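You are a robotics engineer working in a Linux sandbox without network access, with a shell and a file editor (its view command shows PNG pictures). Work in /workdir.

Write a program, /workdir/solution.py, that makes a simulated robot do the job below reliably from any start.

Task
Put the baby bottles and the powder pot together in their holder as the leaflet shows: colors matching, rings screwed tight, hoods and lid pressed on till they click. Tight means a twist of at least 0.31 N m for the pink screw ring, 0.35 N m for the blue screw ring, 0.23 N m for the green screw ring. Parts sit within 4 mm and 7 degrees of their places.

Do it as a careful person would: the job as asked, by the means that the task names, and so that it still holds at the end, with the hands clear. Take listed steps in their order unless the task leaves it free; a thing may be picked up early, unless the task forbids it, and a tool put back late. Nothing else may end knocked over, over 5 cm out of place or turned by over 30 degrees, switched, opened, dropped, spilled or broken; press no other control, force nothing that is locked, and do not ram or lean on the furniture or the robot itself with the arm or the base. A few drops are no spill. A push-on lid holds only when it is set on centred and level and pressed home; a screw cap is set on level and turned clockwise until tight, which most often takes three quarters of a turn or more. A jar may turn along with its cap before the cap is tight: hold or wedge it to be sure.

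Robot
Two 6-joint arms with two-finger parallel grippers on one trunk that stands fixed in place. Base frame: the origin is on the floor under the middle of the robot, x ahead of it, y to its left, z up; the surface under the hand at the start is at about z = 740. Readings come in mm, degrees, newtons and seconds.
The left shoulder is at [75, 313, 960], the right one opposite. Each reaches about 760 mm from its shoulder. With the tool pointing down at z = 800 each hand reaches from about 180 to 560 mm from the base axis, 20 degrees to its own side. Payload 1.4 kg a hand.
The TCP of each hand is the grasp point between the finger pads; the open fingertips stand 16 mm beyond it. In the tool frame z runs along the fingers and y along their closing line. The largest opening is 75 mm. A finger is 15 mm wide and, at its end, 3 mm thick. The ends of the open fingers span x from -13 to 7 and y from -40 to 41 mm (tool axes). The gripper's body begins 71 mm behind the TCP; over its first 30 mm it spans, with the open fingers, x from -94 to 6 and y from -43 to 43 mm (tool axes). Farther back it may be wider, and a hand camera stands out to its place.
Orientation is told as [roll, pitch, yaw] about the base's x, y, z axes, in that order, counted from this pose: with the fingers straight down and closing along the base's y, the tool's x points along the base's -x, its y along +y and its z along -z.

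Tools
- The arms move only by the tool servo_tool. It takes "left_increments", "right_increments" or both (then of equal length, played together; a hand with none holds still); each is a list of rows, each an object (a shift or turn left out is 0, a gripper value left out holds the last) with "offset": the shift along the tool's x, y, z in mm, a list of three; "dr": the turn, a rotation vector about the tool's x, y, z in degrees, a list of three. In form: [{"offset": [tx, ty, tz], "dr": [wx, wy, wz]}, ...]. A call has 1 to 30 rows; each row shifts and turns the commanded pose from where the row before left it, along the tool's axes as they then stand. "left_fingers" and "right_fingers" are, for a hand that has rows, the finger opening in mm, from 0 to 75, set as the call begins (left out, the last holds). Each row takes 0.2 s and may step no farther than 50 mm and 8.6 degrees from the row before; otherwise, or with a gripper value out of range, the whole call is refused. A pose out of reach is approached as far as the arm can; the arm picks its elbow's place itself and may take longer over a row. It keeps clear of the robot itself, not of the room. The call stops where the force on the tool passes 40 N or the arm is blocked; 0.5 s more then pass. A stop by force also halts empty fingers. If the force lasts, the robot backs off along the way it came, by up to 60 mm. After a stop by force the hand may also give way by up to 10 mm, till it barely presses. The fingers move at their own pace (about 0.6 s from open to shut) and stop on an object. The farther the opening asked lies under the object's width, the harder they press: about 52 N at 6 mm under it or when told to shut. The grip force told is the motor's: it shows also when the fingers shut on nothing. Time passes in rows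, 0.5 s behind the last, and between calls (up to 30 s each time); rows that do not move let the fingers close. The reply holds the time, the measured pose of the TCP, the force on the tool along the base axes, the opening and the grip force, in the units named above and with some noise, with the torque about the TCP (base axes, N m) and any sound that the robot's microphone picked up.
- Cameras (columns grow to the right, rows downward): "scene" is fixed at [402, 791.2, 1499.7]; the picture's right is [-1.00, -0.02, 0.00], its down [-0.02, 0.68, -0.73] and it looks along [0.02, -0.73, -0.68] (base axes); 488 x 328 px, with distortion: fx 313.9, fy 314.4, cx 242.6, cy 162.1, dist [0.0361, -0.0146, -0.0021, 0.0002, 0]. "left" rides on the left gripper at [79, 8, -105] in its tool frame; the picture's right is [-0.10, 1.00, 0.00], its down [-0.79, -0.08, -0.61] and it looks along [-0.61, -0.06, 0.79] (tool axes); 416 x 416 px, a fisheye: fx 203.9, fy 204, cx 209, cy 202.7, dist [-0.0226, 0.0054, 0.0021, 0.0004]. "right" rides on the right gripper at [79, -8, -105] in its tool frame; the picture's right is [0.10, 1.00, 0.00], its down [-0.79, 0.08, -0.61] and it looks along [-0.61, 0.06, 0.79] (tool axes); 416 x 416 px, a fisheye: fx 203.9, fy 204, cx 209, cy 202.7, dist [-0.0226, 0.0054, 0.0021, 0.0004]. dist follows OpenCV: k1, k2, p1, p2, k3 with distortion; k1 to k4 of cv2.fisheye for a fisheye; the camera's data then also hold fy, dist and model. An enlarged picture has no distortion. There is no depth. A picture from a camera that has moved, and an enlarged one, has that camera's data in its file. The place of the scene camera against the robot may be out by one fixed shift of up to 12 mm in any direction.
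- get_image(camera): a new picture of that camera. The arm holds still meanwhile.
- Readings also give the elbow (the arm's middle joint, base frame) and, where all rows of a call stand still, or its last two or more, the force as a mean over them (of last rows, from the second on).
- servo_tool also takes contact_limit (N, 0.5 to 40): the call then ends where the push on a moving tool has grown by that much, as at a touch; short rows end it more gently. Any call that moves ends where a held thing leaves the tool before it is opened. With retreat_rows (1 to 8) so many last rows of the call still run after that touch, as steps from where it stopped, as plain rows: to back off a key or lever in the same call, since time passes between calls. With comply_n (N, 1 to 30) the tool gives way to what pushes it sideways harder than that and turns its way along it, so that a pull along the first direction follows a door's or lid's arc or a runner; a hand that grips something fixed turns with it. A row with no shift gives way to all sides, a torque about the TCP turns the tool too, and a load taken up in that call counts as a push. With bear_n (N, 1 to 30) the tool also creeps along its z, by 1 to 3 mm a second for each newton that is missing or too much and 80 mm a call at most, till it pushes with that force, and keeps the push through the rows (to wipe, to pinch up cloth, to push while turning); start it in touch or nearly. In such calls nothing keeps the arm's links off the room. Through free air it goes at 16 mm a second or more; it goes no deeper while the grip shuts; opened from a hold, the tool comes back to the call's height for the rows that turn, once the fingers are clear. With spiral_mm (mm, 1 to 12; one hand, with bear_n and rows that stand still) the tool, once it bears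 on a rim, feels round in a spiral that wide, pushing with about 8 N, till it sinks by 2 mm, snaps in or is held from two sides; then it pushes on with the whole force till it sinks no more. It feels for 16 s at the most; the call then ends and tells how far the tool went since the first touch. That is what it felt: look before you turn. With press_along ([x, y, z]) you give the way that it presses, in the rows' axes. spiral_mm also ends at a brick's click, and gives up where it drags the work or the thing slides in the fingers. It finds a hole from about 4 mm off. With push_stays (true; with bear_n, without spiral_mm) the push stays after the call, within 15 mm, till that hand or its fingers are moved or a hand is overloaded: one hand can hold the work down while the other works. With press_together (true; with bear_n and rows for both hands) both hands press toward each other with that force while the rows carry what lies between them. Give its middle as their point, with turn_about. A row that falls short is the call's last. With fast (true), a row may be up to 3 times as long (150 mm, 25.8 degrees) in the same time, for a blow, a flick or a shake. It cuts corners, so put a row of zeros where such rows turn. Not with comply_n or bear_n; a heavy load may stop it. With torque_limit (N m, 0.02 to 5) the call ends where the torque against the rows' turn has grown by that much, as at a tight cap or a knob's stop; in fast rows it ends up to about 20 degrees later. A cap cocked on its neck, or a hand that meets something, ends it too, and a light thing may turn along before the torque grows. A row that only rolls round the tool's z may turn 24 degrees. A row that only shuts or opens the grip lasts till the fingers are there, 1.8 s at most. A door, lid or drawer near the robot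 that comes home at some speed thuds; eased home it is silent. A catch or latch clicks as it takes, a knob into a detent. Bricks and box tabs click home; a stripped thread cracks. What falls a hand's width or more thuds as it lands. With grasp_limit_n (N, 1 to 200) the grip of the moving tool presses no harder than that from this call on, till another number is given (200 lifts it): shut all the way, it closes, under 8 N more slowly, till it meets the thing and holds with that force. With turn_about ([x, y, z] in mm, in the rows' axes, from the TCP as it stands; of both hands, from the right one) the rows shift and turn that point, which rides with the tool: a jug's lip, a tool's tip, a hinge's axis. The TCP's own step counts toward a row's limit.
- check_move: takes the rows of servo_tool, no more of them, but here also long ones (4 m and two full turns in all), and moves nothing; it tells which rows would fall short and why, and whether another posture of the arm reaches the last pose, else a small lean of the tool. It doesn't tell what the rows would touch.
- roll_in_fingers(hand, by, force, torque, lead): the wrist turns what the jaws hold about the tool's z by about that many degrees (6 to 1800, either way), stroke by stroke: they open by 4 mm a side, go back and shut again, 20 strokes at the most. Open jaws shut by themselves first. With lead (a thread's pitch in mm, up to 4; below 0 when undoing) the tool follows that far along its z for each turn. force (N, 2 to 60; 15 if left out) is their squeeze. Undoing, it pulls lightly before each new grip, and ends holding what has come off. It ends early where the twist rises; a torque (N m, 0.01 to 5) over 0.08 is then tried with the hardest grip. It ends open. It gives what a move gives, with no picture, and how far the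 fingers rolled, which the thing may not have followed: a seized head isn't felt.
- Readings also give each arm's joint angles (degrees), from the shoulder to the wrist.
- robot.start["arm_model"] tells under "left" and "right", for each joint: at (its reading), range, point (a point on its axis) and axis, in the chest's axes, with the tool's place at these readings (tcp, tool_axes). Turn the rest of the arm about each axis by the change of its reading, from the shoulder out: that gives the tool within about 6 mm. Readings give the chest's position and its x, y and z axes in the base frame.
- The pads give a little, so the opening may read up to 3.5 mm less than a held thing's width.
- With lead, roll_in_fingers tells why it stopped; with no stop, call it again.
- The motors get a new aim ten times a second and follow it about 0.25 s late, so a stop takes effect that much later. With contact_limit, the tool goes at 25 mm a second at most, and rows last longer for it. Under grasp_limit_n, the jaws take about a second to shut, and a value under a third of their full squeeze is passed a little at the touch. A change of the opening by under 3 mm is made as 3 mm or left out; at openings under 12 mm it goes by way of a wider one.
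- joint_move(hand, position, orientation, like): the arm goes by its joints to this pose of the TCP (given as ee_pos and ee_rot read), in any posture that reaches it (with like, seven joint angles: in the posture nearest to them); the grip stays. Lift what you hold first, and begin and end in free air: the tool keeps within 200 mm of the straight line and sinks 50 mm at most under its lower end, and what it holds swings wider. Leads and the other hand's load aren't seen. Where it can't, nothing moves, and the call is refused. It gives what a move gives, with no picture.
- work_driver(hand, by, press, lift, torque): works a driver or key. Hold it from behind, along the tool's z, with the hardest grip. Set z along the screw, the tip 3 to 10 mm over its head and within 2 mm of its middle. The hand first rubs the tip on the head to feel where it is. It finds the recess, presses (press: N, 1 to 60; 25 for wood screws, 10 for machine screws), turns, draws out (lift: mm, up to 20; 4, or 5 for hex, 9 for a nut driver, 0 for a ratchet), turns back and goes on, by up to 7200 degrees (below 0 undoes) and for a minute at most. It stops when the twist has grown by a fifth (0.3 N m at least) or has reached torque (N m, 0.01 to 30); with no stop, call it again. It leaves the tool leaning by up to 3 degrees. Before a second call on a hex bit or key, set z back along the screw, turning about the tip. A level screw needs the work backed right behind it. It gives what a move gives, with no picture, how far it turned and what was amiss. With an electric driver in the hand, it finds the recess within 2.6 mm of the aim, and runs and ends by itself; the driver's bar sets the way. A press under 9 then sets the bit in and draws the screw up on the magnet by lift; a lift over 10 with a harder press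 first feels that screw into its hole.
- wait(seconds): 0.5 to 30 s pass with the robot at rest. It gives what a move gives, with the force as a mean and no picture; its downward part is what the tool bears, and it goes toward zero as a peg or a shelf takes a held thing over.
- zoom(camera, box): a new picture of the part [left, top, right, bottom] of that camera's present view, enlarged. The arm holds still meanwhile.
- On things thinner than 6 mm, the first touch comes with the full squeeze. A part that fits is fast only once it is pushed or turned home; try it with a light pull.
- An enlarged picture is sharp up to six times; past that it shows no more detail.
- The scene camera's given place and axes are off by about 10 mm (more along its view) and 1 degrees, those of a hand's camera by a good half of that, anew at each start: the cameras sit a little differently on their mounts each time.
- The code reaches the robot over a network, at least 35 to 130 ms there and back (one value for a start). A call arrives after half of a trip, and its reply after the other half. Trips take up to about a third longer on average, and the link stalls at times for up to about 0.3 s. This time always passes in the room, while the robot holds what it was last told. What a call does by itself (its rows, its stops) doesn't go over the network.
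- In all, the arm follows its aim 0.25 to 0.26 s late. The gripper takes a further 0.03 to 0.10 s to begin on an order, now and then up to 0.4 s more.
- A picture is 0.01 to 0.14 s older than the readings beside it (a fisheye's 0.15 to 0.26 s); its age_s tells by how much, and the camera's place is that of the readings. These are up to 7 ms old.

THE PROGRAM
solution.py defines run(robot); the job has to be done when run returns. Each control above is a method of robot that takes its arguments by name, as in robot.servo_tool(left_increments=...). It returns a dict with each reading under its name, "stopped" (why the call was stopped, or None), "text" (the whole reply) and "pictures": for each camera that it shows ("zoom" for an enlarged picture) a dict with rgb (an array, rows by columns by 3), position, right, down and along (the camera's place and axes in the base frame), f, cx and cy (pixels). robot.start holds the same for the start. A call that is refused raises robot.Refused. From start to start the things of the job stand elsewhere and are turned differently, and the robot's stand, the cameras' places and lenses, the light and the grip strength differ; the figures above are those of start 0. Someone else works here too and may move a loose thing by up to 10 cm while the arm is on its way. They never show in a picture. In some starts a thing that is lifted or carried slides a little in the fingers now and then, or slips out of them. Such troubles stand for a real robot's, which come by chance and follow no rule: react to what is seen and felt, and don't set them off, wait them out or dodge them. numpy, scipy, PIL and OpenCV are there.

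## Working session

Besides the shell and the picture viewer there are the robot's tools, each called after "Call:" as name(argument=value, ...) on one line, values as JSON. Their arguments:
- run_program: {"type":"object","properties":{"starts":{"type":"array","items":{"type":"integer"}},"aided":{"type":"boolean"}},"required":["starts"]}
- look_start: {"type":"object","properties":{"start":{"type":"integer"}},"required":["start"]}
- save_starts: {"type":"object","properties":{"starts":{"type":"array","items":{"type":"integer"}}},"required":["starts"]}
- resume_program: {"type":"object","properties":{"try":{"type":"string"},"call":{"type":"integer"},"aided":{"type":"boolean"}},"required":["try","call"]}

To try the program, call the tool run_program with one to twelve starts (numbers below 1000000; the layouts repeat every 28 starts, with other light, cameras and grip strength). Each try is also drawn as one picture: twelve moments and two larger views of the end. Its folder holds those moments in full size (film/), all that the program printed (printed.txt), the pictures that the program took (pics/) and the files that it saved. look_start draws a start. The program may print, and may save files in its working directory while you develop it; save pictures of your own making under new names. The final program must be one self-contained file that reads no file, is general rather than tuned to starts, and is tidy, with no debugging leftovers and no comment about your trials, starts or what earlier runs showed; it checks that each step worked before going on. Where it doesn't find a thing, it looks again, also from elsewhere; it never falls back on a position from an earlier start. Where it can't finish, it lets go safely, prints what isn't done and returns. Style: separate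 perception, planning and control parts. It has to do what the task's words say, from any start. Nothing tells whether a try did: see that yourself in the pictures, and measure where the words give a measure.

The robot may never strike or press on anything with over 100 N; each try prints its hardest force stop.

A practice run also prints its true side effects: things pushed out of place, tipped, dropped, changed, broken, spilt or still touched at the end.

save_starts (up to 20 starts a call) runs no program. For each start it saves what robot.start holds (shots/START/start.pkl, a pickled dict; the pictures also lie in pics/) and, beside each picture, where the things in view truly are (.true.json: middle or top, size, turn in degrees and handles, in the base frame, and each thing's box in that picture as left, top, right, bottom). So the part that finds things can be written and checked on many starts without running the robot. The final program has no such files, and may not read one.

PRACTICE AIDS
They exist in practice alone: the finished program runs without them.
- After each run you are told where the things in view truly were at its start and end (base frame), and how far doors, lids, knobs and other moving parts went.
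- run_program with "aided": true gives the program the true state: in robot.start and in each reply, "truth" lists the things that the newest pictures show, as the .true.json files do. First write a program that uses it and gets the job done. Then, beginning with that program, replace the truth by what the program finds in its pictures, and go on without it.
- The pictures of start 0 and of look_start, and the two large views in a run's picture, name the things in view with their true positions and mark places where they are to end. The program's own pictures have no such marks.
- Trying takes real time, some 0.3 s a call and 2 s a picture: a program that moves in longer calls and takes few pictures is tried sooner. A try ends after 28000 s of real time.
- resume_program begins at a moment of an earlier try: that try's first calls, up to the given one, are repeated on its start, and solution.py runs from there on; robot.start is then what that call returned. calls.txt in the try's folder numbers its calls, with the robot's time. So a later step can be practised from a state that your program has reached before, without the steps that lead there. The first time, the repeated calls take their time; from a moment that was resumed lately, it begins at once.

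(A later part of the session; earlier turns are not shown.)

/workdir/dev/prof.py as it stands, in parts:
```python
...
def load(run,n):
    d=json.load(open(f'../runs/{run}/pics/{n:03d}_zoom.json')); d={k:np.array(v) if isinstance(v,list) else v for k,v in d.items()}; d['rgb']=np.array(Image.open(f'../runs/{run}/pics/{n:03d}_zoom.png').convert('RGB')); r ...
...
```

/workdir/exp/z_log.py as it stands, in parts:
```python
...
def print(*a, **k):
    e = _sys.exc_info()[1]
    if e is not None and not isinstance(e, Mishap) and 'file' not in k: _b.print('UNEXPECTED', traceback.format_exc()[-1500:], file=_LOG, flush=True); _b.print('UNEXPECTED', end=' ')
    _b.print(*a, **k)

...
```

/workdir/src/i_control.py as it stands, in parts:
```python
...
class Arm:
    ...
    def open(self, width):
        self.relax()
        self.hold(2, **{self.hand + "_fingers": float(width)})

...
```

View /workdir/view/a.png

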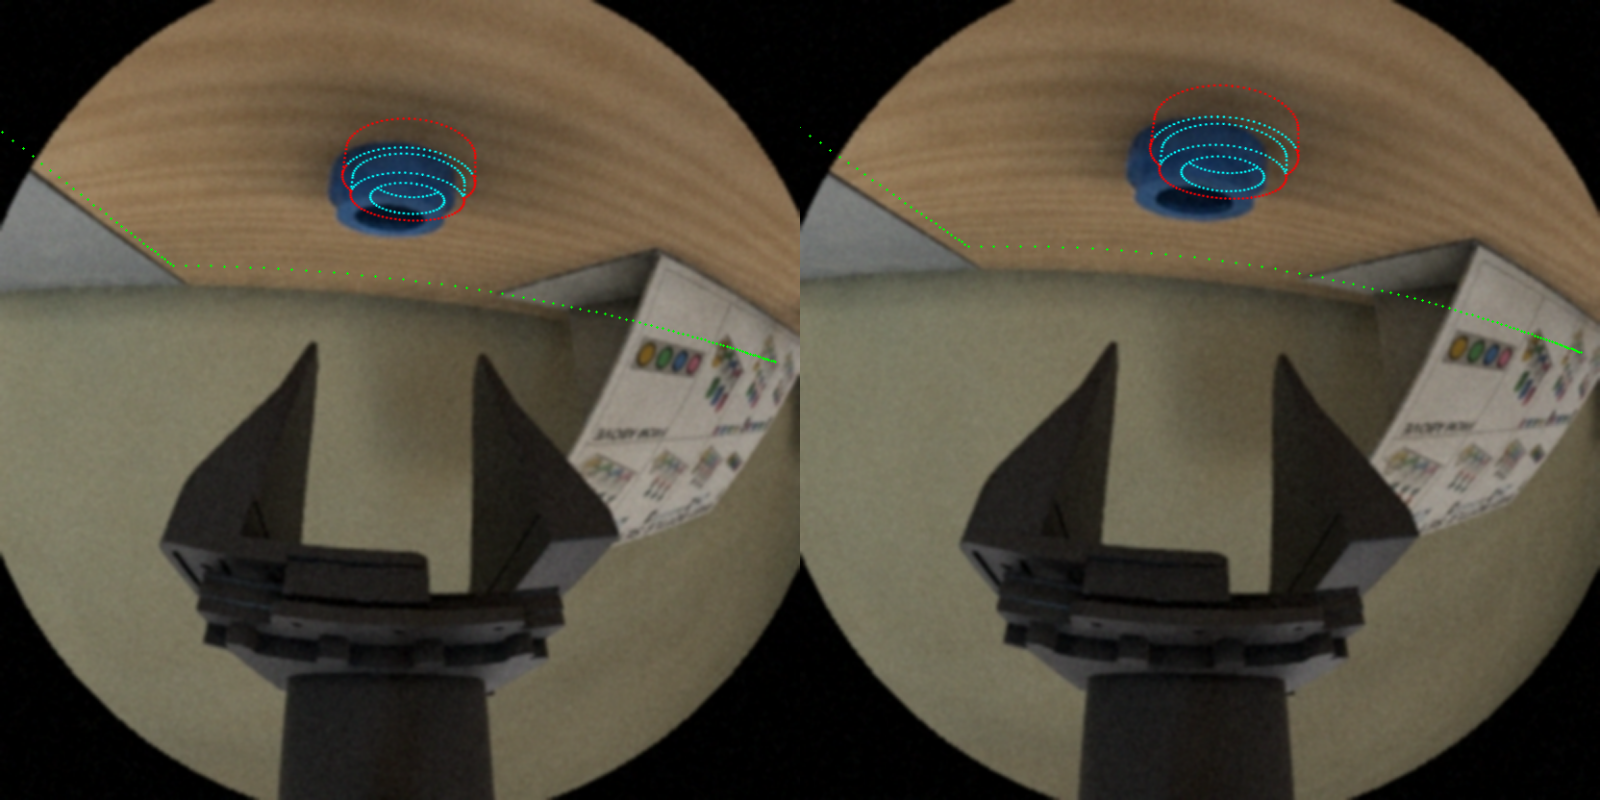

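```bash
cd /workdir; sed -n 85,122p src/e_search.py; cd dev; cat > g3.py <<'E'
from lib import *
np.set_printoptions(precision=1)
rows=pickle.load(open('g1.pkl','rb'))
done=set()
for r in rows:
    k=(r['run'],r['hand'])
    s=int(r['run'].split('start')[1])
    if k not in done and s%28 in(11,12,2,16):
        done.add(k); e=r['model']['errors']; print(s%28,k,e[:6],e[6:12].round(2).tolist(),e[12:15],e[15:18],e[18:21],e[21:])
for r in rows:
    s=int(r['run'].split('start')[1]); h=r['hand']
    if s%28==11 and h=='right' and r['run'][:3] in('060','061'): print(r['run'],r['kind'],r['true'],r['q'],r['seen']-r['true'])
E
OMP_NUM_THREADS=1 python3 g3.py
```

```text
    sightings = [sighting for track in tracks for sighting in track]
    owner = np.repeat(np.arange(len(tracks)), [len(track) for track in tracks])
    hands = np.array([s.picture.model.hand for s in sightings])
    q, slack = (np.array([getattr(s.picture, key) for s in sightings]) for key in ("q", "slack"))
    seen = np.array([apply(s.seen, SHAPES[s.kind].centre) for s in sightings])
    distance = length(seen)[:, None]
    doubt = np.array([[2.0 if s.kind in ("teat", "vent", "well") else 1.0] for s in sightings])
    spots = np.array([np.median([s.part.centre for s in track], 0) for track in tracks])
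    kinds = [track[0].kind for track in tracks]
    levels = np.array([TABLE + SHAPES[kind].centre[2] + PLATE * (kind == "well") for kind in kinds])
    loose = np.array([100.0 if kind == "vent" else 0.5 for kind in kinds])
    size = len(ArmModel.USUAL)
    known = {}

    def cameras(model, terms):
        key = model.hand, terms.tobytes()
        if key not in known:
            model.errors = model.USUAL + model.SPREAD * terms
            known[key] = model.tool(q, slack) @ model.mount * (hands == model.hand)[:, None, None]
        return known[key]

    def misfit(x):
        terms, centres = x[:len(models) * size], spots + x[len(models) * size:].reshape(-1, 3)
        camera = sum(cameras(model, own) for model, own in zip(models, terms.reshape(-1, size)))
        expected = apply(inverse(camera), centres[owner][:, None])[:, 0]
        across = (unit(expected) - unit(seen)) * distance / (0.5 + 0.0015 * distance) / np.sqrt(doubt)
        deep = (length(expected)[:, None] / distance - 1) / (0.025 * doubt ** 2)
        return np.concatenate([across.ravel(), deep.ravel(), (centres[:, 2] - levels) / loose, terms])

    x = np.concatenate([(m.errors - m.USUAL) / m.SPREAD for m in models] + [np.zeros(spots.size)])
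    for loss, scale in (("soft_l1", 3.0), ("cauchy", 2.5)):
        x = least_squares(misfit, x, loss=loss, f_scale=scale, max_nfev=25, ftol=1e-4).x
        known.clear()
    for model, terms in zip(models, x[:len(models) * size].reshape(-1, size)):
        model.errors = model.USUAL + model.SPREAD * terms
    for picture in pictures:
        picture.locate()
    return spots + x[len(models) * size:].reshape(-1, 3)
11 ('054_start39', 'left') [-0.1 -0.4 -0.5 -1.4  0.  -2.6] [0.0, 0.04, -0.1, 0.35, 0.08, 0.0] [-12.5  -1.3  -3.3] [-0.2 -0.   0. ] [-0.9  1.1  0.6] [ 0.2 -0.1 -0. ]
11 ('054_start39', 'right') [-0.7  0.2 -0.3  4.2 -2.5 -5.3] [0.0, 0.03, -0.07, 0.34, 0.08, 0.0] [12.5  1.3 -4.6] [-0.3 -0.6 -0. ] [-0.4  0.5  0.3] [-0.1 -0.3 -0.1]
12 ('054_start40', 'right') [ 0.4  0.1  1.1 -8.3 -1.2 -0.1] [-0.0, 0.06, 0.27, 0.72, 0.06, 0.0] [-6.9 -0.5 11.5] [-0.1 -0.4  0. ] [-0.8  0.7 -1.2] [-0.1 -0.5 -0. ]
12 ('054_start40', 'left') [ 0.  -0.2 -0.4 -1.   1.3  0.9] [-0.0, 0.05, -0.04, 0.28, 0.12, 0.0] [ 6.9  0.5 -4. ] [ 0.  -0.4 -0. ] [-1.2  0.7 -0. ] [ 0.2 -0.4 -0.1]
11 ('055_start39', 'right') [-0.8  0.3 -0.3  4.  -2.5 -5.4] [0.0, 0.02, -0.06, 0.48, 0.01, -0.0] [13.4  1.5 -4.5] [-0.3 -0.7 -0. ] [-0.3  0.   0.3] [-0.3 -0.2 -0.1]
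12 ('055_start40', 'right') [ 0.4 -0.2  0.7 -7.8 -1.2 -0.1] [0.0, 0.07, 0.29, 0.58, 0.03, -0.0] [-6.5 -0.5  9.4] [-0.1 -0.4  0. ] [-0.9  1.  -1.1] [-0.1 -0.4 -0.1]
16 ('056_start44', 'left') [-0.4  0.7 -0.9 12.5 -1.6 -1.9] [-0.0, -0.04, -1.22, 0.19, 0.04, 0.0] [ 10.6   4.1 -29.9] [-0.1 -0.1  0. ] [-0.2  1.6  3.7] [ 0.5  0.  -0. ]
16 ('056_start44', 'right') [ 0.1  0.2 -0.1 -0.6 -0.9  0. ] [0.0, 0.03, 0.01, 0.14, -0.0, -0.0] [-10.6  -4.1  -0. ] [ 0.1 -0.7  0. ] [-0.3  0.6  0. ] [-0.3 -0.2 -0. ]
11 ('056_start67', 'right') [-0.6 -0.1 -0.1  4.1 -2.6 -5.4] [-0.0, 0.03, -0.06, 0.28, 0.12, -0.0] [12.9  0.5 -3.3] [-0.4 -0.5 -0. ] [-0.8  0.3  0.4] [-0.2 -0.3 -0.1]
11 ('056_start67', 'left') [-0.1 -0.4 -0.3 -1.9 -0.  -2.6] [-0.0, 0.03, -0.04, 0.34, 0.11, -0.0] [-12.9  -0.5  -2.7] [-0.3 -0.1  0. ] [-0.7  0.5  0.2] [ 0.2 -0.1  0. ]
12 ('056_start68', 'right') [ 0.3 -0.4  1.4 -8.5 -1.3  0. ] [-0.0, 0.07, 0.28, 0.68, 0.05, 0.0] [-6.6 -0.2 10.8] [-0.2 -0.5  0. ] [-1.   1.2 -1.4] [-0.1 -0.4 -0.1]
12 ('056_start68', 'left') [-0.  -0.4 -0.2 -1.1  1.3  1. ] [-0.0, 0.06, -0.07, 0.05, 0.18, -0.0] [ 6.6  0.2 -4.1] [-0.  -0.3  0. ] [-0.9  1.   0.1] [ 0.2 -0.2 -0.1]
2 ('060_start86', 'left') [-0.7  0.3  0.1  0.7 -0.9 -3.2] [-0.0, 0.04, -0.03, 0.24, 0.06, 0.0] [ 5.2  0.9 -1.9] [ 0.  -0.9  0. ] [-1.2  0.7  0.2] [ 0.2 -0.2  0. ]
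2 ('060_start86', 'right') [-0.4 -0.6 -0.6 -1.4 -2.3  0.8] [-0.0, 0.05, -0.06, 0.32, 0.06, 0.0] [-5.2 -0.9 -6.7] [-0.  -0.6 -0. ] [-1.7  1.1  0.4] [-0.1 -0.1 -0. ]
11 ('060_start95', 'left') [-0.1 -0.9 -0.4 -1.8 -0.  -2.7] [-0.0, 0.05, -0.02, 0.14, 0.18, -0.0] [-12.2  -0.6  -3.1] [-0.2  0.1  0. ] [-0.8  0.9  0.2] [ 0.3 -0.2 -0. ]
11 ('060_start95', 'right') [-0.6  0.1 -0.6  4.9 -2.4 -5.4] [0.0, 0.04, -0.12, 0.12, 0.04, 0.0] [12.2  0.6 -6.1] [-0.3 -0.7 -0. ] [-0.6  0.4  1. ] [-0.4 -0.1 -0.1]
2 ('061_start114', 'left') [-0.6  0.5 -0.2  0.8 -0.8 -3.1] [-0.0, 0.02, -0.03, 0.27, 0.04, 0.0] [ 5.1  2.1 -2.1] [-0.  -0.8  0. ] [-0.6  0.9 -0.2] [ 0.3 -0.2 -0. ]
2 ('061_start114', 'right') [-0.3 -0.6 -0.2 -2.2 -2.3  1. ] [-0.0, 0.06, -0.03, 0.44, 0.05, 0.0] [-5.1 -2.1 -2.5] [-0.  -0.4 -0. ] [-1.2  1.1 -0. ] [-0.1 -0.1 -0. ]
11 ('061_start123', 'left') [-0.  -0.4 -0.2 -2.2 -0.1 -2.5] [0.0, 0.05, -0.0, 0.32, 0.09, -0.0] [-12.7   0.4  -0.4] [-0.2 -0.1  0. ] [-0.8  0.7 -0.1] [ 0.2 -0.3 -0. ]
11 ('061_start123', 'right') [-0.6  0.3 -0.6  4.4 -2.4 -5.5] [-0.0, 0.01, -0.05, 0.36, 0.08, -0.0] [12.7 -0.4 -5.2] [-0.2 -0.8 -0. ] [-0.8  0.4  0.5] [-0.3 -0.3 -0.1]
060_start95 teat [ 412.3 -170.5  748. ] [ 11.3  31.1 105.8  41.2  84.8  85.9] [ 2.5 -0.1  1.8]
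060_start95 teat [ 412.3 -170.5  748. ] [ 11.   31.7 104.7  41.7  84.8  85.8] [2.1 0.  1.2]
060_start95 teat [ 422.5 -232.5  748. ] [12.8 36.8 95.6 44.5 92.5 -2.5] [2.1 0.7 2.2]
060_start95 teat [ 492.9 -404.3  748. ] [-12.9  53.4  65.6  57.8  93.    2.5] [ 1.9 -0.3  2.3]
060_start95 ring [ 515.4 -205.3  755. ] [12.7 54.1 61.2 58.2 92.  -1.5] [0.6 0.7 2.1]
061_start123 teat [ 412.3 -170.4  748. ] [ 21.3  26.7 110.1  27.7  90.4  -2. ] [2.2 1.6 1.8]
061_start123 teat [ 422.5 -232.4  748. ] [ 8.3 36.3 95.8 44.3 92.  23.4] [ 2.6 -0.7  1.9]
061_start123 teat [ 492.9 -404.2  748. ] [-11.9  53.7  64.8  58.6  92.8   2.8] [ 3.  -1.   3.1]
061_start123 ring [ 515.4 -205.2  755. ] [12.8 60.6 49.9 65.5 92.2  7.8] [ 2.3 -0.3  3.4]
061_start123 ring [ 779.5 -263.6  755. ] [ 2.5 75.8 32.2 13.2 86.   1.1] [11.9 -5.6  8.6]
061_start123 ring [ 779.5 -263.6  755. ] [ 1.7 78.7 25.9 14.6 85.   0.8] [14.3 -7.7 10. ]
061_start123 ring [ 803.5 -258.5  755. ] [ 3.4 74.1 36.5  5.8 95.   7.2] [ 9.8 -4.7  8.5]
061_start123 hood [ 406.7 -323.4  770. ] [ -3.5  29.9 104.1  42.4  92.2   1.9] [ 2.3 -0.7  3.4]
```

```bash
cd /workdir; wc -l src/*.py; cat src/d_calibration.py
```

```text
   216 src/a_geometry.py
   261 src/b_models.py
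   299 src/c_vision.py
   105 src/d_calibration.py
   210 src/e_search.py
   119 src/f_room.py
   153 src/g_closeup.py
   522 src/h_plan.py
   270 src/i_control.py
   670 src/j_job.py
  2825 total


# =============================================================================
# Perception: where the hands and their cameras truly are
# =============================================================================

def camera_pose(data):
    u, _, v = np.linalg.svd(np.c_[data["right"], data["down"], data["along"]])
    return pose(data["position"], u @ v)


def wood_tint(pictures):
    """The colour of the table ahead of the robot, in log-chroma. It stands in for a grey card."""
    ahead = np.array(box(np.arange(380, 620, 6.0), np.arange(-220, 220, 6.0), [TABLE]))
    pixels = [(picture, picture.pixels(ahead)) for picture in pictures]
    rgb = np.vstack([sample(picture.rgb, at[:, None])[picture.lens.covers(at), 0] for picture, at in pixels])
    chroma = log_chroma(rgb)
    warm = (np.abs(chroma[:, 0] - 0.25) < 0.2) & (np.abs(chroma[:, 1] + 0.4) < 0.28) & (rgb.mean(1) > 60)
    return np.median(chroma[warm], 0) if warm.sum() > 500 else WOOD_TINT


def fit_mount(nominal, shots):
    """The camera's pose on the tool, from pictures of the empty fingers given as (data, opening)."""
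    points, tangents = (np.vstack(v) for v in zip(*(along(edge, 1.5) for edge in FINGER_EDGES)))
    tangents = np.vstack([tangents, tangents * [-1, 1, -1]])
    views = [(Lens(data), cv2.GaussianBlur(data["rgb"].max(-1).astype(np.float32), (0, 0), 0.6),
              finger_points(points, opening)) for data, opening in shots]

    def mount(x):
        return pose(nominal[:3, 3] + x[:3], turn(x[3:]) @ nominal[:3, :3])

    def seen(x, lens, edge):
        pixels = lens.project(apply(inverse(mount(x)), edge))
        ahead = lens.project(apply(inverse(mount(x)), edge + 0.1 * tangents))
        return pixels, unit(ahead - pixels)[:, ::-1] * [1, -1]

    def contrast(x):
        lens, light, edge = views[0]
        pixels, normals = seen(x, lens, edge)
        inside, outside = (sample(light, (pixels + k * normals)[:, None]) + 10 for k in (-3, 3))
        return np.mean(np.log(outside / inside))

    shifts = box(np.arange(-14, 15, 2.0), np.arange(-14, 15, 2.0), np.arange(-15, 16, 5.0))
    x = max((np.r_[nominal[:3, :3] @ shift, 0, 0, 0] for shift in shifts), key=contrast)
    for reach in (8, 6, 4, 3, 3):
        found = []
        for lens, light, edge in views:
            pixels, normals = seen(x, lens, edge)
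            offsets = np.arange(-reach - 1, reach + 1.01, 0.25)
            line = sample(light, pixels[:, None] + offsets[:, None] * normals[:, None])
            rise = line[:, 8:] - line[:, :-8]
            best, rows = rise.argmax(1), np.arange(len(edge))
            weight = ramp(rise[rows, best], 12, 35) * (line[rows, np.maximum(best - 2, 0)] < 85) * lens.covers(pixels)
            found.append((pixels + offsets[best + 4][:, None] * normals, normals, weight / 0.7))

        def misfit(v):
            misses = [np.sum((seen(v, lens, edge)[0] - at) * normals, 1) * weight
                      for (lens, _, edge), (at, normals, weight) in zip(views, found)]
            return np.concatenate(misses + [v / [5, 5, 5, 0.4, 0.4, 0.4]])

        x = least_squares(misfit, x, loss="soft_l1").x
    return mount(x)


class ArmModel:
    """Turns joint readings into the tool's true pose and back; it also knows its camera's mount and tint.

    The errors are, in turn: joint offsets, joint sag per N m, the base's shift and lean, the tool's shift and lean.
    """
    USUAL = np.array([0, 0, 0, 0, 0, 0, 0, 0.03, 0, 0.3, 0, 0, 0, 0, 0, 0, 0, 0, 0, 0, 0, 0, 0, 0], float)
    SPREAD = np.array([0.7, 0.8, 1.2, 2.2, 2.2, 2.2, 0.01, 0.04, 0.15, 0.4, 0.5, 0.01,
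                       10, 8, 5, 0.2, 0.4, 0.01, 1, 1, 2, 0.3, 0.3, 0.3])
    PLAY = np.array([0.16, 0.045, 0.025, 0.05, 0.06, 0.06])

    def __init__(self, hand, mount):
        self.hand, self.mount = hand, mount
        self.errors, self.tint = self.USUAL.copy(), WOOD_TINT

    def joint_error(self, q, slack):
        return self.errors[:6] + self.errors[6:12] * gravity_load(self.hand, q) - self.PLAY * slack

    def ends(self):
        base = turned(pose(), turn(self.errors[15:18]), arm_base(self.hand))
        return shifted(base, self.errors[12:15]), pose(self.errors[18:21], turn(self.errors[21:24]))

    def tool(self, q, slack=0.0):
        base, tip = self.ends()
        return base @ forward(self.hand, q + self.joint_error(q, slack)) @ tip

    def joints(self, tool, slack=0.0):
        base, tip = self.ends()
        q = inverse_kinematics(self.hand, inverse(base) @ tool @ inverse(tip))
        return q - self.joint_error(q - self.errors[:6], slack)

    def nearest(self, tool, most=8):
        """Joint angles for tool poses; at the end of its reach the tool leans outward by a few degrees at most."""
        q, tcp = self.joints(tool), tool[..., :3, 3]
        sideways = np.cross(unit(flat(tcp - arm_base(self.hand))), Z)
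        for lean in range(1, int(most) + 1):
            short = (joint_room(q) < 1) | ~(q[..., 2] > 21)
            if not short.any():
                break
            leaning = self.joints(turned(tool, turn(lean * sideways), tcp))
            q = np.where((short & (joint_room(leaning) > joint_room(q)))[..., None], leaning, q)
        return q
```

```bash
cd /workdir; cat src/j_job.py
```

```text
# =============================================================================
# The job
# =============================================================================

# Where a hand looks from in a survey: its bearing and reach from the arm's base, its height, lean and roll.
SURVEY = ((0, 260, 1000, 8, 0), (20, 250, 1000, 8, 70), (35, 300, 1015, 14, 0), (22, 470, 1025, 24, -70),
          (15, 470, 1025, 24, 80), (0, 460, 1025, 20, 0), (-15, 470, 1025, 24, -80), (-22, 470, 1025, 24, 70),
          (-35, 300, 1015, 14, 0), (-20, 250, 1000, 8, -70))
FINGER_REGION = [95, 115, 325, 345]
TIGHT = {"pink": 0.31, "blue": 0.35, "green": 0.23}
RING_PUSH = 18.0   # a ring binds unless it is pushed onto its bottle
THREAD = 860.0   # how far a ring is turned to be sure that it is down
SQUEEZE = 19.0   # how far it is then turned against the steadied bottle, with the teat's rim giving way
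PUSH_ON = ("hood", "lid")
BARE = ("well", "bottle", "pot")   # tops that are best located together with their well
ATTEMPTS = 5
MOST_STEPS = 110
SETBACKS = (Mishap, ArithmeticError, LookupError, ValueError)   # a fit or a plan may also break down on its data


def survey_joints(hand, bearing, reach, height, lean, roll):
    position = flat(arm_base(hand)) + reach * direction(bearing) + height * Z
    return inverse_kinematics(hand, pose(position, tool_rotation(bearing, lean) @ about(2, roll)))


def parking_pose(hand):
    return pose([230.0, 470.0 * SIDE[hand], 1000.0], tool_rotation(35.0 * SIDE[hand], 0.0))


def attempt(action, *arguments):
    try:
        action(*arguments)
    except SETBACKS as setback:
        print(f"{action.__name__.replace('_', ' ')}: {setback}")


class Job:
    """Takes the leaflet's steps one by one, and looks at or feels the outcome of each.

    fast holds the feeders that are tight and the hoods and lid that have clicked. unsure is set when things
    may lie elsewhere than is known; doubted are parts that may no longer be on their stacks.
    """

    def __init__(self, robot):
        self.body = Body(robot)
        self.arms = self.body.arms
        self.parts, self.doubted, self.fast = [], [], set()
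        self.planner = self.hold = None
        self.failures, self.hops = Counter(), Counter()
        self.surveys, self.unsure, self.holder_set = 0, False, False

    @property
    def missing(self):
        return lacking(self.parts, self.planner.stacks if self.planner else STACKS)

    # ----- Looking -----

    def fit_cameras(self):
        """Finds how the cameras sit on the hands, from pictures of the fingers."""
        self.body.move({hand: [survey_joints(hand, *SURVEY[0])] for hand in SIDE})
        shots = {hand: [] for hand in SIDE}
        for opening in (WIDEST, 24.0):
            self.body.play(dict.fromkeys(SIDE, 3 * [pose()]), left_fingers=opening, right_fingers=opening)
            for hand, arm in self.arms.items():
                shots[hand].append((arm.enlarged(FINGER_REGION), arm.opening))
        for hand, arm in self.arms.items():
            arm.model.mount = fit_mount(arm.model.mount, shots[hand])

    def survey(self):
        """Wide pictures of the whole table, from other places each time."""
        pictures, swing, way = [], 5.0 * (self.surveys % 3 - 3 * (self.surveys % 3 == 2)), (-1) ** self.surveys
        self.surveys += 1
        for bearing, reach, height, lean, roll in SURVEY:
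            routes = {hand: [survey_joints(hand, bearing + swing, reach, height, lean, way * roll)] for hand in SIDE}
            if self.body.move(routes, left_fingers=4, right_fingers=4) not in (None, FELL_SHORT):
                raise Mishap("an arm was stopped while looking round")
            pictures += [arm.picture() for arm in self.arms.values()]
        return pictures

    def take_stock(self):
        pictures = [Picture(self.body.reply["pictures"][hand], arm) for hand, arm in self.arms.items()]
        self.fit_cameras()
        for picture in pictures:
            picture.locate()
        while self.missing and self.surveys < 2 or not self.parts and self.surveys < 4:
            pictures += self.survey()
            found = take_stock(pictures)
            self.parts[:] = found if any(part.kind == "well" for part in found) else []
        if not self.parts:
            raise Mishap("the holder was not found")
        for part in self.parts:
            part.pose = grounded(part)
        models = {hand: arm.model for hand, arm in self.arms.items()}
        self.planner = Planner(models, Room(pictures, self.parts), self.parts)

    def look_round(self):
        """Looks over the whole table again for parts that have moved or fallen."""
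        for arm in self.arms.values():
            self.park(arm)
        pictures = self.survey()
        for picture in pictures:
            review(picture, self.parts, [])
        unseen = [part for part in self.parts if (part.loose or part in self.doubted)
                  and len(cross_check(pictures, [part], self.planner.others(part))) < 2]
        self.parts[:] = [part for part in self.parts if not (part.loose and part in unseen)]
        known = [part for part in self.parts if part not in unseen]
        for part in seek(pictures, lacking(known, self.planner.stacks), known, True):
            if any(length(flat(p.centre - part.centre)) < 20 for p in unseen if not p.loose):
                continue
            if (part.kind, part.colour) not in self.missing:
                self.parts.remove([p for p in unseen if p.name == part.name and p in self.parts][0])
            self.parts.append(part.at(grounded(part)))
        self.unsure, self.doubted = False, []

    def glance(self, arm):
        """Follows what has moved within the hand's view; tells how far the holder has."""
        carried = self.carried()
        before = np.array([well.foot for well in self.planner.wells])
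        review(arm.picture(), self.parts, carried)
        moved = length(np.array([well.foot for well in self.planner.wells]) - before).max()
        self.holder_set &= moved < 30
        return moved

    def carried(self):
        """The parts in the hand, with their poses brought up to date."""
        if self.hold is None:
            return []
        load = self.planner.moving_with(self.hold.part)
        shift_all(load, self.arms[self.hold.hand].tool @ self.hold.inside @ inverse(self.hold.part.pose))
        return load

    def look_at(self, arm, part, guess):
        """The part as it is seen from close by."""
        sighting = fit_loose(arm.close_up([guess], 16), guess, self.planner.others(part))
        if sighting.score < 0.35:
            self.unsure = True
            raise Mishap("it is not where it was seen before")
        return sighting.part

    def look_at_held(self, arm):
        hold = self.hold
        self.carried()
        found, score = fit_held(arm.close_up([hold.part], 12), hold.part, self.planner.others(hold.part))
        if score > 0.3:
            hold.inside = inverse(arm.tool) @ found.pose

    def look_at_stack(self, arm, stack):
        """Where a stack's foot would be under its top, as that is seen from close by; None if it is not seen."""
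        self.carried()
        bare = stack[-1].kind in BARE
        shown = stack if bare else stack[1:]
        picture, others = arm.close_up(shown, 12), self.planner.others(*shown)
        fit = fit_parts(picture, shown, 10.0, (10, 10, 2.0), 0.0 if bare else (1.5, 1.5, 0), others)
        top = shown[-1].at(fit.motion @ shown[-1].pose)
        there = fit.quality > 0.25 and (bare or overlap(picture, top, others) > 0.3)
        return stack[0].foot + top.centre - shown[-1].centre if there else None

    def look_at_seat(self, arm, well, seat):
        """The seat's place as it is seen from just over it, in one picture with the held part."""
        hold, stack = self.hold, self.planner.stack(well)
        self.carried()
        offset = seat - hold.part.seated(well).foot - hold.handling.early * Z
        stack = stack if stack[-1].kind in BARE else stack[1:]
        shown = [part.at(shifted(part.pose, offset)) for part in stack]
        picture = arm.close_up([hold.part, *shown], 8, seat[2] - 55)
        others = self.planner.others(*stack, hold.part)
        found, score = fit_held(picture, hold.part, others + shown)
        if score > 0.5:
            hold.inside = inverse(arm.tool) @ found.pose
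        for search, spread, least in ((7.0, 4, 0.45), (20.0, 12, 0.52)):
            fit = fit_parts(picture, shown, search, (spread, spread, 2.0), 0.0, others + self.carried())
            shift = apply(fit.motion, seat) - seat
            if fit.quality > least and length(flat(shift)) < search and abs(shift[2]) < 5:
                return seat + shift
        return seat

    def doubt(self, stack):
        self.unsure, self.doubted = True, stack[1:]
        return Mishap(f"the {stack[-1].name} is not where it was seen before")

    # ----- Moving -----

    def park(self, arm):
        if length((arm.tool - parking_pose(arm.hand))[:3, 3]) > 25:
            self.follow(arm, parking_pose(arm.hand), arm.opening)

    def travel(self, arm, tool, opening=None):
        """Takes the tool through the air to a pose, with the other arm out of the way."""
        for other in self.arms.values():
            if other is not arm:
                self.park(other)
        self.follow(arm, tool, opening)

    def follow(self, arm, tool, opening):
        hold = self.hold if self.hold and self.hold.hand == arm.hand else None
        obstacles = self.planner.others(*self.carried()) if hold else self.parts
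        level = hold and hold.part.kind != "vent" and min(hold.part.axis[2], (tool @ hold.inside)[2, 2]) > 0.9
        upright = hold.inside[:3, 2] if level else None
        goal = arm.model.nearest(tool)
        if joint_room(goal) < -2:
            raise Mishap("it is out of reach")
        route = self.planner.route(arm.hand, arm.q, goal, max(opening or 0, arm.opening), obstacles,
                                   hold.skin if hold else np.zeros((0, 3)), upright)
        fingers = {} if hold else {arm.hand + "_fingers": float(np.clip(opening, 0, WIDEST))}
        self.check(arm, arm.move(route, 30.0 if hold else 42.0, **fingers))

    def check(self, arm, stopped=None):
        """Makes sure that a move has met nothing and that the hand still holds what it held."""
        if self.hold and self.hold.hand == arm.hand and not arm.holds(self.hold.handling):
            self.carried()
            self.hold.part.pose = self.hold.origin
            self.hold, self.unsure = None, True
            raise Mishap("it slipped out of the fingers")
        if stopped:
            self.unsure = True
            raise Mishap(f"the {arm.hand} arm was stopped")

    def rise(self, arm, height, **options):
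        """Takes the tool straight up or down, as far as the arm reaches."""
        tools = shifted(arm.tool, np.linspace(0, height, 6)[:, None] * Z)
        reached = np.flatnonzero(joint_room(arm.model.nearest(tools)) > -1)
        if len(reached) and reached[-1]:
            stopped = arm.line(tools[reached[-1]], **options)
            self.check(arm, None if options else stopped)
            if height > 0:
                arm.adapt(2.5)

    def descend(self, arm, tool, height):
        """Lowers the open hand to a pose, with a halt at which the arm's droop is felt."""
        self.check(arm, arm.line(shifted(tool, 0.7 * height * Z), shifted(tool, 14 * Z), speed=14.0, rest=2))
        for within in (2.5, 2.8, 3.2, 4.0, 5.5):
            arm.adapt()
            self.check(arm, arm.line(tool, speed=7.0, rest=2))
            if abs(arm.tool[2, 3] - tool[2, 3]) < within and arm.q[2] > 46:
                arm.centre(np.zeros(3), tool[:3, 3], 1.8)
            if np.abs(arm.tool - tool)[:3, 3].max() < within:
                return
        raise Mishap("the hand does not get to it")

    def release(self, arm, height):
        opening = self.hold.handling.opening
        self.hold = None
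        arm.open(opening)
        self.rise(arm, height)

    # ----- Taking and setting down -----

    def take(self, arm, carry):
        """Grips a part and lifts it. Tells False, with nothing touched, if things have moved since the plan."""
        part, handling, height = carry.part, carry.handling, approach_height(carry.part)
        planned = part.frame @ carry.grasp
        self.travel(arm, shifted(planned, height * Z), handling.opening)
        self.glance(arm)
        if length((part.frame @ carry.grasp - planned)[:3, 3]) > 30:
            return False
        seen = self.look_at(arm, part, part)
        shift_all(self.planner.moving_with(part), grounded(seen) @ inverse(part.pose))
        if not self.planner.still_fits(carry):
            return False
        tool = seen.frame @ carry.grasp
        self.descend(arm, tool, height)
        for _ in range(2 if arm.q[2] < 36 else 0):   # the readings of a stretched arm are least true
            seen = self.look_at(arm, part, seen)
            tool = seen.frame @ carry.grasp
            arm.centre(np.zeros(3), tool[:3, 3], 1.5, tool[:3, :2].T)
        place = self.rest_on_rim(arm, seen.frame, 11.0) if handling is HANDLING["teat"] else seen.frame
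        if not arm.grip(handling):
            self.rise(arm, height)
            raise Mishap("the fingers did not get hold of it")
        inside = inverse(arm.tool) @ place
        inside = shifted(inside, -(inverse(arm.tool) @ tool)[1, 3] * Y)
        self.hold, part.well = Hold(arm.hand, part, handling, inside, inside, part.pose), None
        self.rise(arm, height)
        return True

    @staticmethod
    def rest_on_rim(arm, place, depth):
        """Slides the fingers loosely down a teat till their tips bear on its rim; tells the teat's pose then."""
        arm.open(SHAPES["teat"].soft + 1)
        arm.bear_down(depth)
        tips = apply(arm.tool, np.array(box([-7.5, 7.5], [0], [FINGERTIP])))
        return shifted(place, (tips[:, 2].min() - TEAT_RIM - place[2, 3]) * Z)

    def lay_down(self, arm, end):
        """Puts what the hand holds on the table."""
        hold = self.hold
        self.check(arm, arm.line(shifted(end, 25 * Z), shifted(end, 2.5 * Z), speed=12.0))
        if hold.handling.force > 24:
            arm.push(hold.foot, 5)
        rest = hold.part.at(arm.tool @ hold.inside)
        rest.pose = shifted(rest.frame, (TABLE - rest.at(rest.frame).skin[:, 2].min()) * Z)
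        shift_all(self.carried(), rest.pose @ inverse(hold.part.pose))
        self.release(arm, approach_height(rest))

    def relay(self, arm, goal):
        """Brings what the hand holds to a resting place."""
        for look in (True, False):
            end = self.planner.stance(self.hold, goal, arm.tool)
            if end is None:
                raise Mishap("there is no room to put it down")
            if look:
                self.travel(arm, shifted(end, 45 * Z))
                self.glance(arm)
                if goal.kind != "well":
                    self.look_at_held(arm)
< truncated lines 308-359 >
...tre(point, seat + aside, 0.7)
            if length(flat(seat + aside - apply(arm.tool, hold.foot))) > 2.6:   # it would be tipped off the knob
                return seat, False
        self.check(arm, arm.line(shifted(arm.tool, (seat - apply(arm.tool, hold.foot))[2] * Z), speed=6.0, rest=1))
        if kind == "teat":
            return seat, self.slide_on(arm, seat)
        if kind == "vent":
            self.look_at_held(arm)
        else:
            self.check(arm, arm.push(hold.foot, 5))
            if not self.is_down(arm, seat):
                arm.feel_round()
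                self.check(arm)
        return seat, self.is_down(arm, seat)

    def is_down(self, arm, seat):
        there = arm.tool @ self.hold.inside
        return there[2, 3] - seat[2] < self.hold.handling.leeway and angle_between(there[:3, 2], Z) < 12

    def slide_on(self, arm, seat):
        """Pushes a teat down by its rim, as it fits the vent's knob only while it is round.

        Tells if it is on the knob; it sits low then, and can't be squeezed flat. If not, the fingers have it again.
        """
        hold, place = self.hold, arm.tool @ self.hold.inside
        place = self.rest_on_rim(arm, place, place[2, 3] - seat[2] + hold.handling.early + 3)
        arm.shut(hold.handling)
        self.check(arm)
        hold.inside = inverse(arm.tool) @ place
        return place[2, 3] < seat[2] - 2.5 or arm.opening > hold.handling.width + 1.2

    def clicked(self, heard):
        """Whether there has been a click since that many sounds were heard."""
        return any("snap" in sound or "click" in sound for sound in self.body.sounds[heard:])

    def press(self, arm, point, heard):
        """Presses down ever harder at a point in tool axes, till there is a click; tells if there was one."""
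        first = apply(arm.tool, point)
        for force in (11, 17, 22, 27, 32):
            strayed = length((apply(arm.tool, point) - first) * [1.0, 1.0, 0.5]) > 8
            if self.clicked(heard) or strayed or arm.push(point, force):
                break
        arm.relax()
        return self.clicked(heard)

    def seat(self, arm, well):
        """Sets what the hand holds in its place, and presses it home if it is a hood or the lid."""
        part, lift, heard = self.hold.part, self.hold.handling.lift, len(self.body.sounds)
        for aside in (0.0, 0.0, 2.0, -2.0):
            seat, down = self.lower_on(arm, well, self.sight_seat(arm, well), aside)
            if down or part.kind in PUSH_ON and self.clicked(heard):
                break
            self.rise(arm, lift)
        else:
            raise Mishap("it does not go into its place")
        if part.kind in PUSH_ON and self.press(arm, self.hold.foot, heard):
            self.fast.add(part)
        part.pose, part.well = part.seated(well).pose, well
        self.release(arm, max(lift, 50.0))
        if part.kind not in PUSH_ON or part not in self.fast:
            self.inspect(arm, part, seat - HANDLING[part.kind].early * (part.kind != "ring") * Z)

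    def inspect(self, arm, part, seat):
        """Makes sure that a part sits on its seat; one that does not counts as loose again."""
        expected = part.at(pose(seat))
        found, score = fit_seated(arm.close_up([expected], 16), expected, self.planner.others(part))
        miss = (found.centre - expected.centre) / (2.0 if part.kind == "vent" else 1.0)
        askew = angle_between(found.axis, Z) > (16 if part.kind == "vent" else 8)
        high = miss[2] > HANDLING[part.kind].leeway + 2 and part.kind not in ("ring", "teat")
        if score > 0.35 and length(flat(miss)) < 10 and not high and not askew:
            return
        self.hops[part] += 1
        part.pose, part.well = shifted(found.pose, flat(part.foot - seat)), None
        self.unsure |= score < 0.35
        raise Mishap("it does not sit right")

    def carry(self, carry):
        arm = self.arms[carry.hand]
        if not self.take(arm, carry):
            self.failures[carry.part.name] += 0.4
        elif carry.goal.well:
            self.seat(arm, carry.goal.well)
        else:
            self.hops[carry.part] += 1
            self.relay(arm, carry.goal)
            self.holder_set |= carry.part.kind == "well"

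    # ----- Screwing and pressing -----

    def screw(self, arm, stroke):
        """One stroke: grips the ring and turns it under a push."""
        handling = HANDLING["ring"]
        if not arm.grip(handling):
            raise Mishap("the fingers did not get hold of it")
        self.check(arm, arm.push(handling.depth * Z, RING_PUSH))
        self.check(arm, arm.move(arm.model.joints(stroke[1:]), 47.0, pushing=True))
        arm.open(handling.opening)

    def screw_down(self, ring):
        """Turns a ring till the bottle turns along in its well; from then on the stack is one feeder."""
        hand, stroke = self.planner.somehow(self.planner.stroke, ring)
        arm, handling, stack = self.arms[hand], HANDLING["ring"], self.planner.stack(ring.well)
        self.travel(arm, shifted(stroke[0], handling.lift * Z), handling.opening)
        if self.glance(arm) > 20:
            return
        seen, score = fit_tilted(arm.close_up([ring], 12), ring.at(shifted(ring.pose, 4 * Z)),
                                 self.planner.others(ring), 10.0, (10, 10, 3), 0.0)
        if score < 0.35:
            raise self.doubt(stack)
        stroke = shifted(self.planner.stroke(ring, [hand])[1], flat(seen.foot - ring.foot))
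        self.travel(arm, shifted(stroke[0], handling.lift * Z), handling.opening)
        self.descend(arm, stroke[0], handling.lift)
        for count in range(int(np.ceil(THREAD / (10 * len(stroke) - 10)))):
            if count:
                self.check(arm, arm.move(arm.model.joints(stroke[::-1]), 47.0))
            self.screw(arm, stroke)
        self.rise(arm, handling.lift)
        self.parts[:] = self.planner.others(*stack[1:]) + [Part("feeder", ring.colour, pose()).seated(ring.well)]
        self.planner.stacks[ring.colour] = ("feeder", "hood")

    def steady(self, helper, grip):
        """The second hand looks at the feeder that the first one holds, and grips its body."""
        feeder, = self.carried()
        self.check(helper, helper.line(grip @ pose(-60 * Z), speed=20.0))
        seen, score = fit_tilted(helper.close_up([feeder], 12), feeder, self.planner.others(feeder), 14.0, 8, 2.0)
        if score < 0.3:
            raise Mishap("the second hand does not see it")
        grip = shifted(grip, apply(seen.pose, STEADYING.height * Z) - apply(grip, STEADYING.depth * Z))
        self.check(helper, helper.line(grip @ pose(-40 * Z), grip, speed=10.0))
        helper.centre(np.zeros(3), grip[:3, 3], 1.8)
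        if not helper.grip(STEADYING):
            raise Mishap("the second hand did not get hold of it")

    def twist(self, arm, helper):
        """Turns the ring of a steadied feeder well past the torque asked for; tells if it got there.

        The joints' friction adds to the torque read at the ring and takes from that read at the bottle.
        """
        feeder, = self.carried()
        axis, centre, tight = feeder.axis, feeder.centre, TIGHT[feeder.colour]
        efforts = {own.hand: (apply(inverse(own.tool), centre), way * RING_PUSH * axis, way * (2 * tight + 0.1) * axis)
                   for own, way in ((arm, -1), (helper, 1))}
        firsts, turns, idle, most = (arm.tool, helper.tool), np.zeros(2), 0.0, 0.0
        self.check(arm, self.body.exert(efforts))
        for _ in range(int(TWIST / 4)):
            step = np.clip(idle + SQUEEZE + 2 - np.ptp(turns), 3, 6)
            goal = turned(firsts[0], turn(-min(turns[0] + step, TWIST) * axis), centre)
            self.check(arm, arm.line(goal, speed=12.0, rest=2, pushing=True))
            turns = np.array([turn_vector(first[:3, :3] @ own.tool[:3, :3].T) @ axis
                              for own, first in zip((arm, helper), firsts)])
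            felt = np.subtract(arm.reading("ft_torque"), helper.reading("ft_torque")) @ axis / 2
            most = max(most, felt)
            idle = np.ptp(turns) if most < 0.2 else idle
            if np.ptp(turns) - idle > SQUEEZE + 7 * (most < 1.5 * tight + 0.1) or felt > 1.1:
                break
        return most > 1.35 * tight + 0.08

    def tighten(self, feeder):
        """Lifts a feeder out of its well, tightens its ring between both hands and puts it back."""
        well, carry = feeder.well, self.planner.somehow(self.planner.lifting, feeder)
        arm, helper = self.arms[carry.hand], self.arms[OTHER[carry.hand]]
        if carry.part is not feeder:
            return self.carry(carry)
        if not self.take(arm, carry):
            raise Mishap("it has moved")
        self.look_at_held(arm)
        tool, grip = self.planner.meeting(self.hold)
        self.travel(arm, tool)
        self.look_at_held(arm)
        self.follow(helper, grip @ pose(-STAND_OFF * Z), WIDEST)
        try:
            self.steady(helper, grip)
            if self.twist(arm, helper):
                self.fast.add(feeder)
        finally:
            self.body.exert({arm.hand: IDLE, helper.hand: IDLE})
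            helper.open(WIDEST)
            helper.line(helper.tool @ pose(-45 * Z), grip @ pose(-STAND_OFF * Z), speed=20.0)
        self.seat(arm, well)
        if feeder not in self.fast:
            raise Mishap("it does not get tight")

    def press_home(self, part):
        """Presses on the top of a hood or lid that has not clicked yet; if that fails, it is to be set on anew."""
        hand, tool = self.planner.touch(part)
        arm, heard = self.arms[hand], len(self.body.sounds)
        self.travel(arm, shifted(tool, 40 * Z), 0.0)
        if self.glance(arm) > 20:
            return
        seat = self.look_at_stack(arm, [part.well, part])
        if seat is None:
            raise self.doubt([part.well, part])
        tool = shifted(self.planner.touch(part)[1], flat(seat - part.well.foot))
        self.check(arm, arm.line(tool, speed=10.0))
        clicked = self.press(arm, FINGERTIP * Z, heard)
        self.rise(arm, 40.0)
        if not clicked:
            part.well = None
            raise Mishap("it does not click")
        self.fast.add(part)

    # ----- The steps in their order -----

    def done(self, part):
        return not part.loose and (part in self.fast or part.kind not in PUSH_ON + ("ring", "feeder"))

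    def next_part(self):
        """The first part in the leaflet's order that is not done and whose stack is ready for it."""
        ready = []
        for part in self.parts:
            if self.done(part) or self.failures[part.name] >= ATTEMPTS * (2 if part.kind in ("vent", "teat") else 1):
                continue
            well = part.well or self.planner.well_for(part)
            below = [p for p in self.planner.stack(well)[1:] if p is not part and self.done(p)]
            if len(below) == self.planner.stacks[well.colour].index(part.kind):
                ready.append(part)
        return min(ready, default=None,
                   key=lambda p: (STEPS.index(p.kind), p.loose, -self.hops[p], strain(p.centre).min()))

    def prepare(self):
        """The carry that has to come before the holder is filled, if there is one."""
        if any(part.well for part in self.parts) or self.failures["holder"] >= ATTEMPTS:
            self.planner.site = self.planner.wells
            return None
        carry = None if self.holder_set else self.planner.somehow(self.planner.holder_carry)
        if carry is None:
            self.holder_set, self.planner.site = True, self.planner.wells
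        return carry or self.planner.somehow(self.planner.rescue)

    def step(self):
        """Takes the next step; tells False when there is none left."""
        name, carry, self.planner.grace = "holder", None, 0.0
        for arm in self.arms.values():
            arm.command = None
        try:
            if self.unsure:
                self.look_round()
            carry = self.prepare()
            if carry is None:
                part = self.next_part()
                if part is None:
                    self.unsure = bool(self.missing) and self.surveys < 6
                    return self.unsure
                name = part.name
                if not part.loose:
                    {"ring": self.screw_down, "feeder": self.tighten}.get(part.kind, self.press_home)(part)
                    return True
                carry = self.planner.somehow(self.planner.next_carry, part, self.hops[part])
            self.carry(carry)
        except SETBACKS as setback:
            print(f"{name}: {setback}")
            self.failures[name] += 1
            self.planner.failed += [carry] if carry else []
            self.let_go()
        return True

    def put_away(self, arm):
        end = self.planner.refuge(self.hold, arm.tool)
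        if end is None:
            raise Mishap("there is no room to put it down")
        self.travel(arm, shifted(end, 40 * Z))
        self.lay_down(arm, end)

    def put_aside(self, arm):
        """Takes what the hand holds, as it hangs there, over a free place and lowers it."""
        self.carried()
        for ways in itertools.islice(self.planner.resting_places(self.hold.part), 40):
            tool = shifted(arm.tool, flat(ways[0].centre - self.hold.part.centre)) if ways else None
            if ways and joint_room(arm.model.joints(tool)) > 5:
                self.travel(arm, tool)
                break
        self.put_down_here(arm)

    def put_down_here(self, arm):
        """Lowers what the hand holds till it touches something."""
        self.rise(arm, TABLE - min(part.skin[:, 2].min() for part in self.carried()), contact_limit=8)
        self.unsure = True
        self.release(arm, 60.0)

    def withdraw(self, arm):
        self.hold = None
        if arm.tool[2, 3] < TABLE + 190:
            if arm.reading("grasp_force") > 2:
                arm.open(min(arm.opening + 14, WIDEST))
            self.rise(arm, 55.0)

    def let_go(self):
        """Puts down whatever a hand holds and takes the hands clear of the parts."""
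        for remedy in (self.put_away, self.put_aside, self.put_down_here):
            if self.hold:
                attempt(remedy, self.arms[self.hold.hand])
        for arm in self.arms.values():
            attempt(self.withdraw, arm)

    def assemble(self):
        self.take_stock()
        for _ in range(MOST_STEPS):
            if not self.step():
                break
        for arm in self.arms.values():
            attempt(self.park, arm)

    def report(self):
        undone = [f"{colour} {kind} (not found)" for kind, colour in self.missing]
        undone += [part.name for part in self.parts if not self.done(part)]
        print("Not done: " + ", ".join(undone) if undone else "All parts are in their places, tight and clicked.")


def run(robot):
    job = Job(robot)
    attempt(job.assemble)
    job.report()
```

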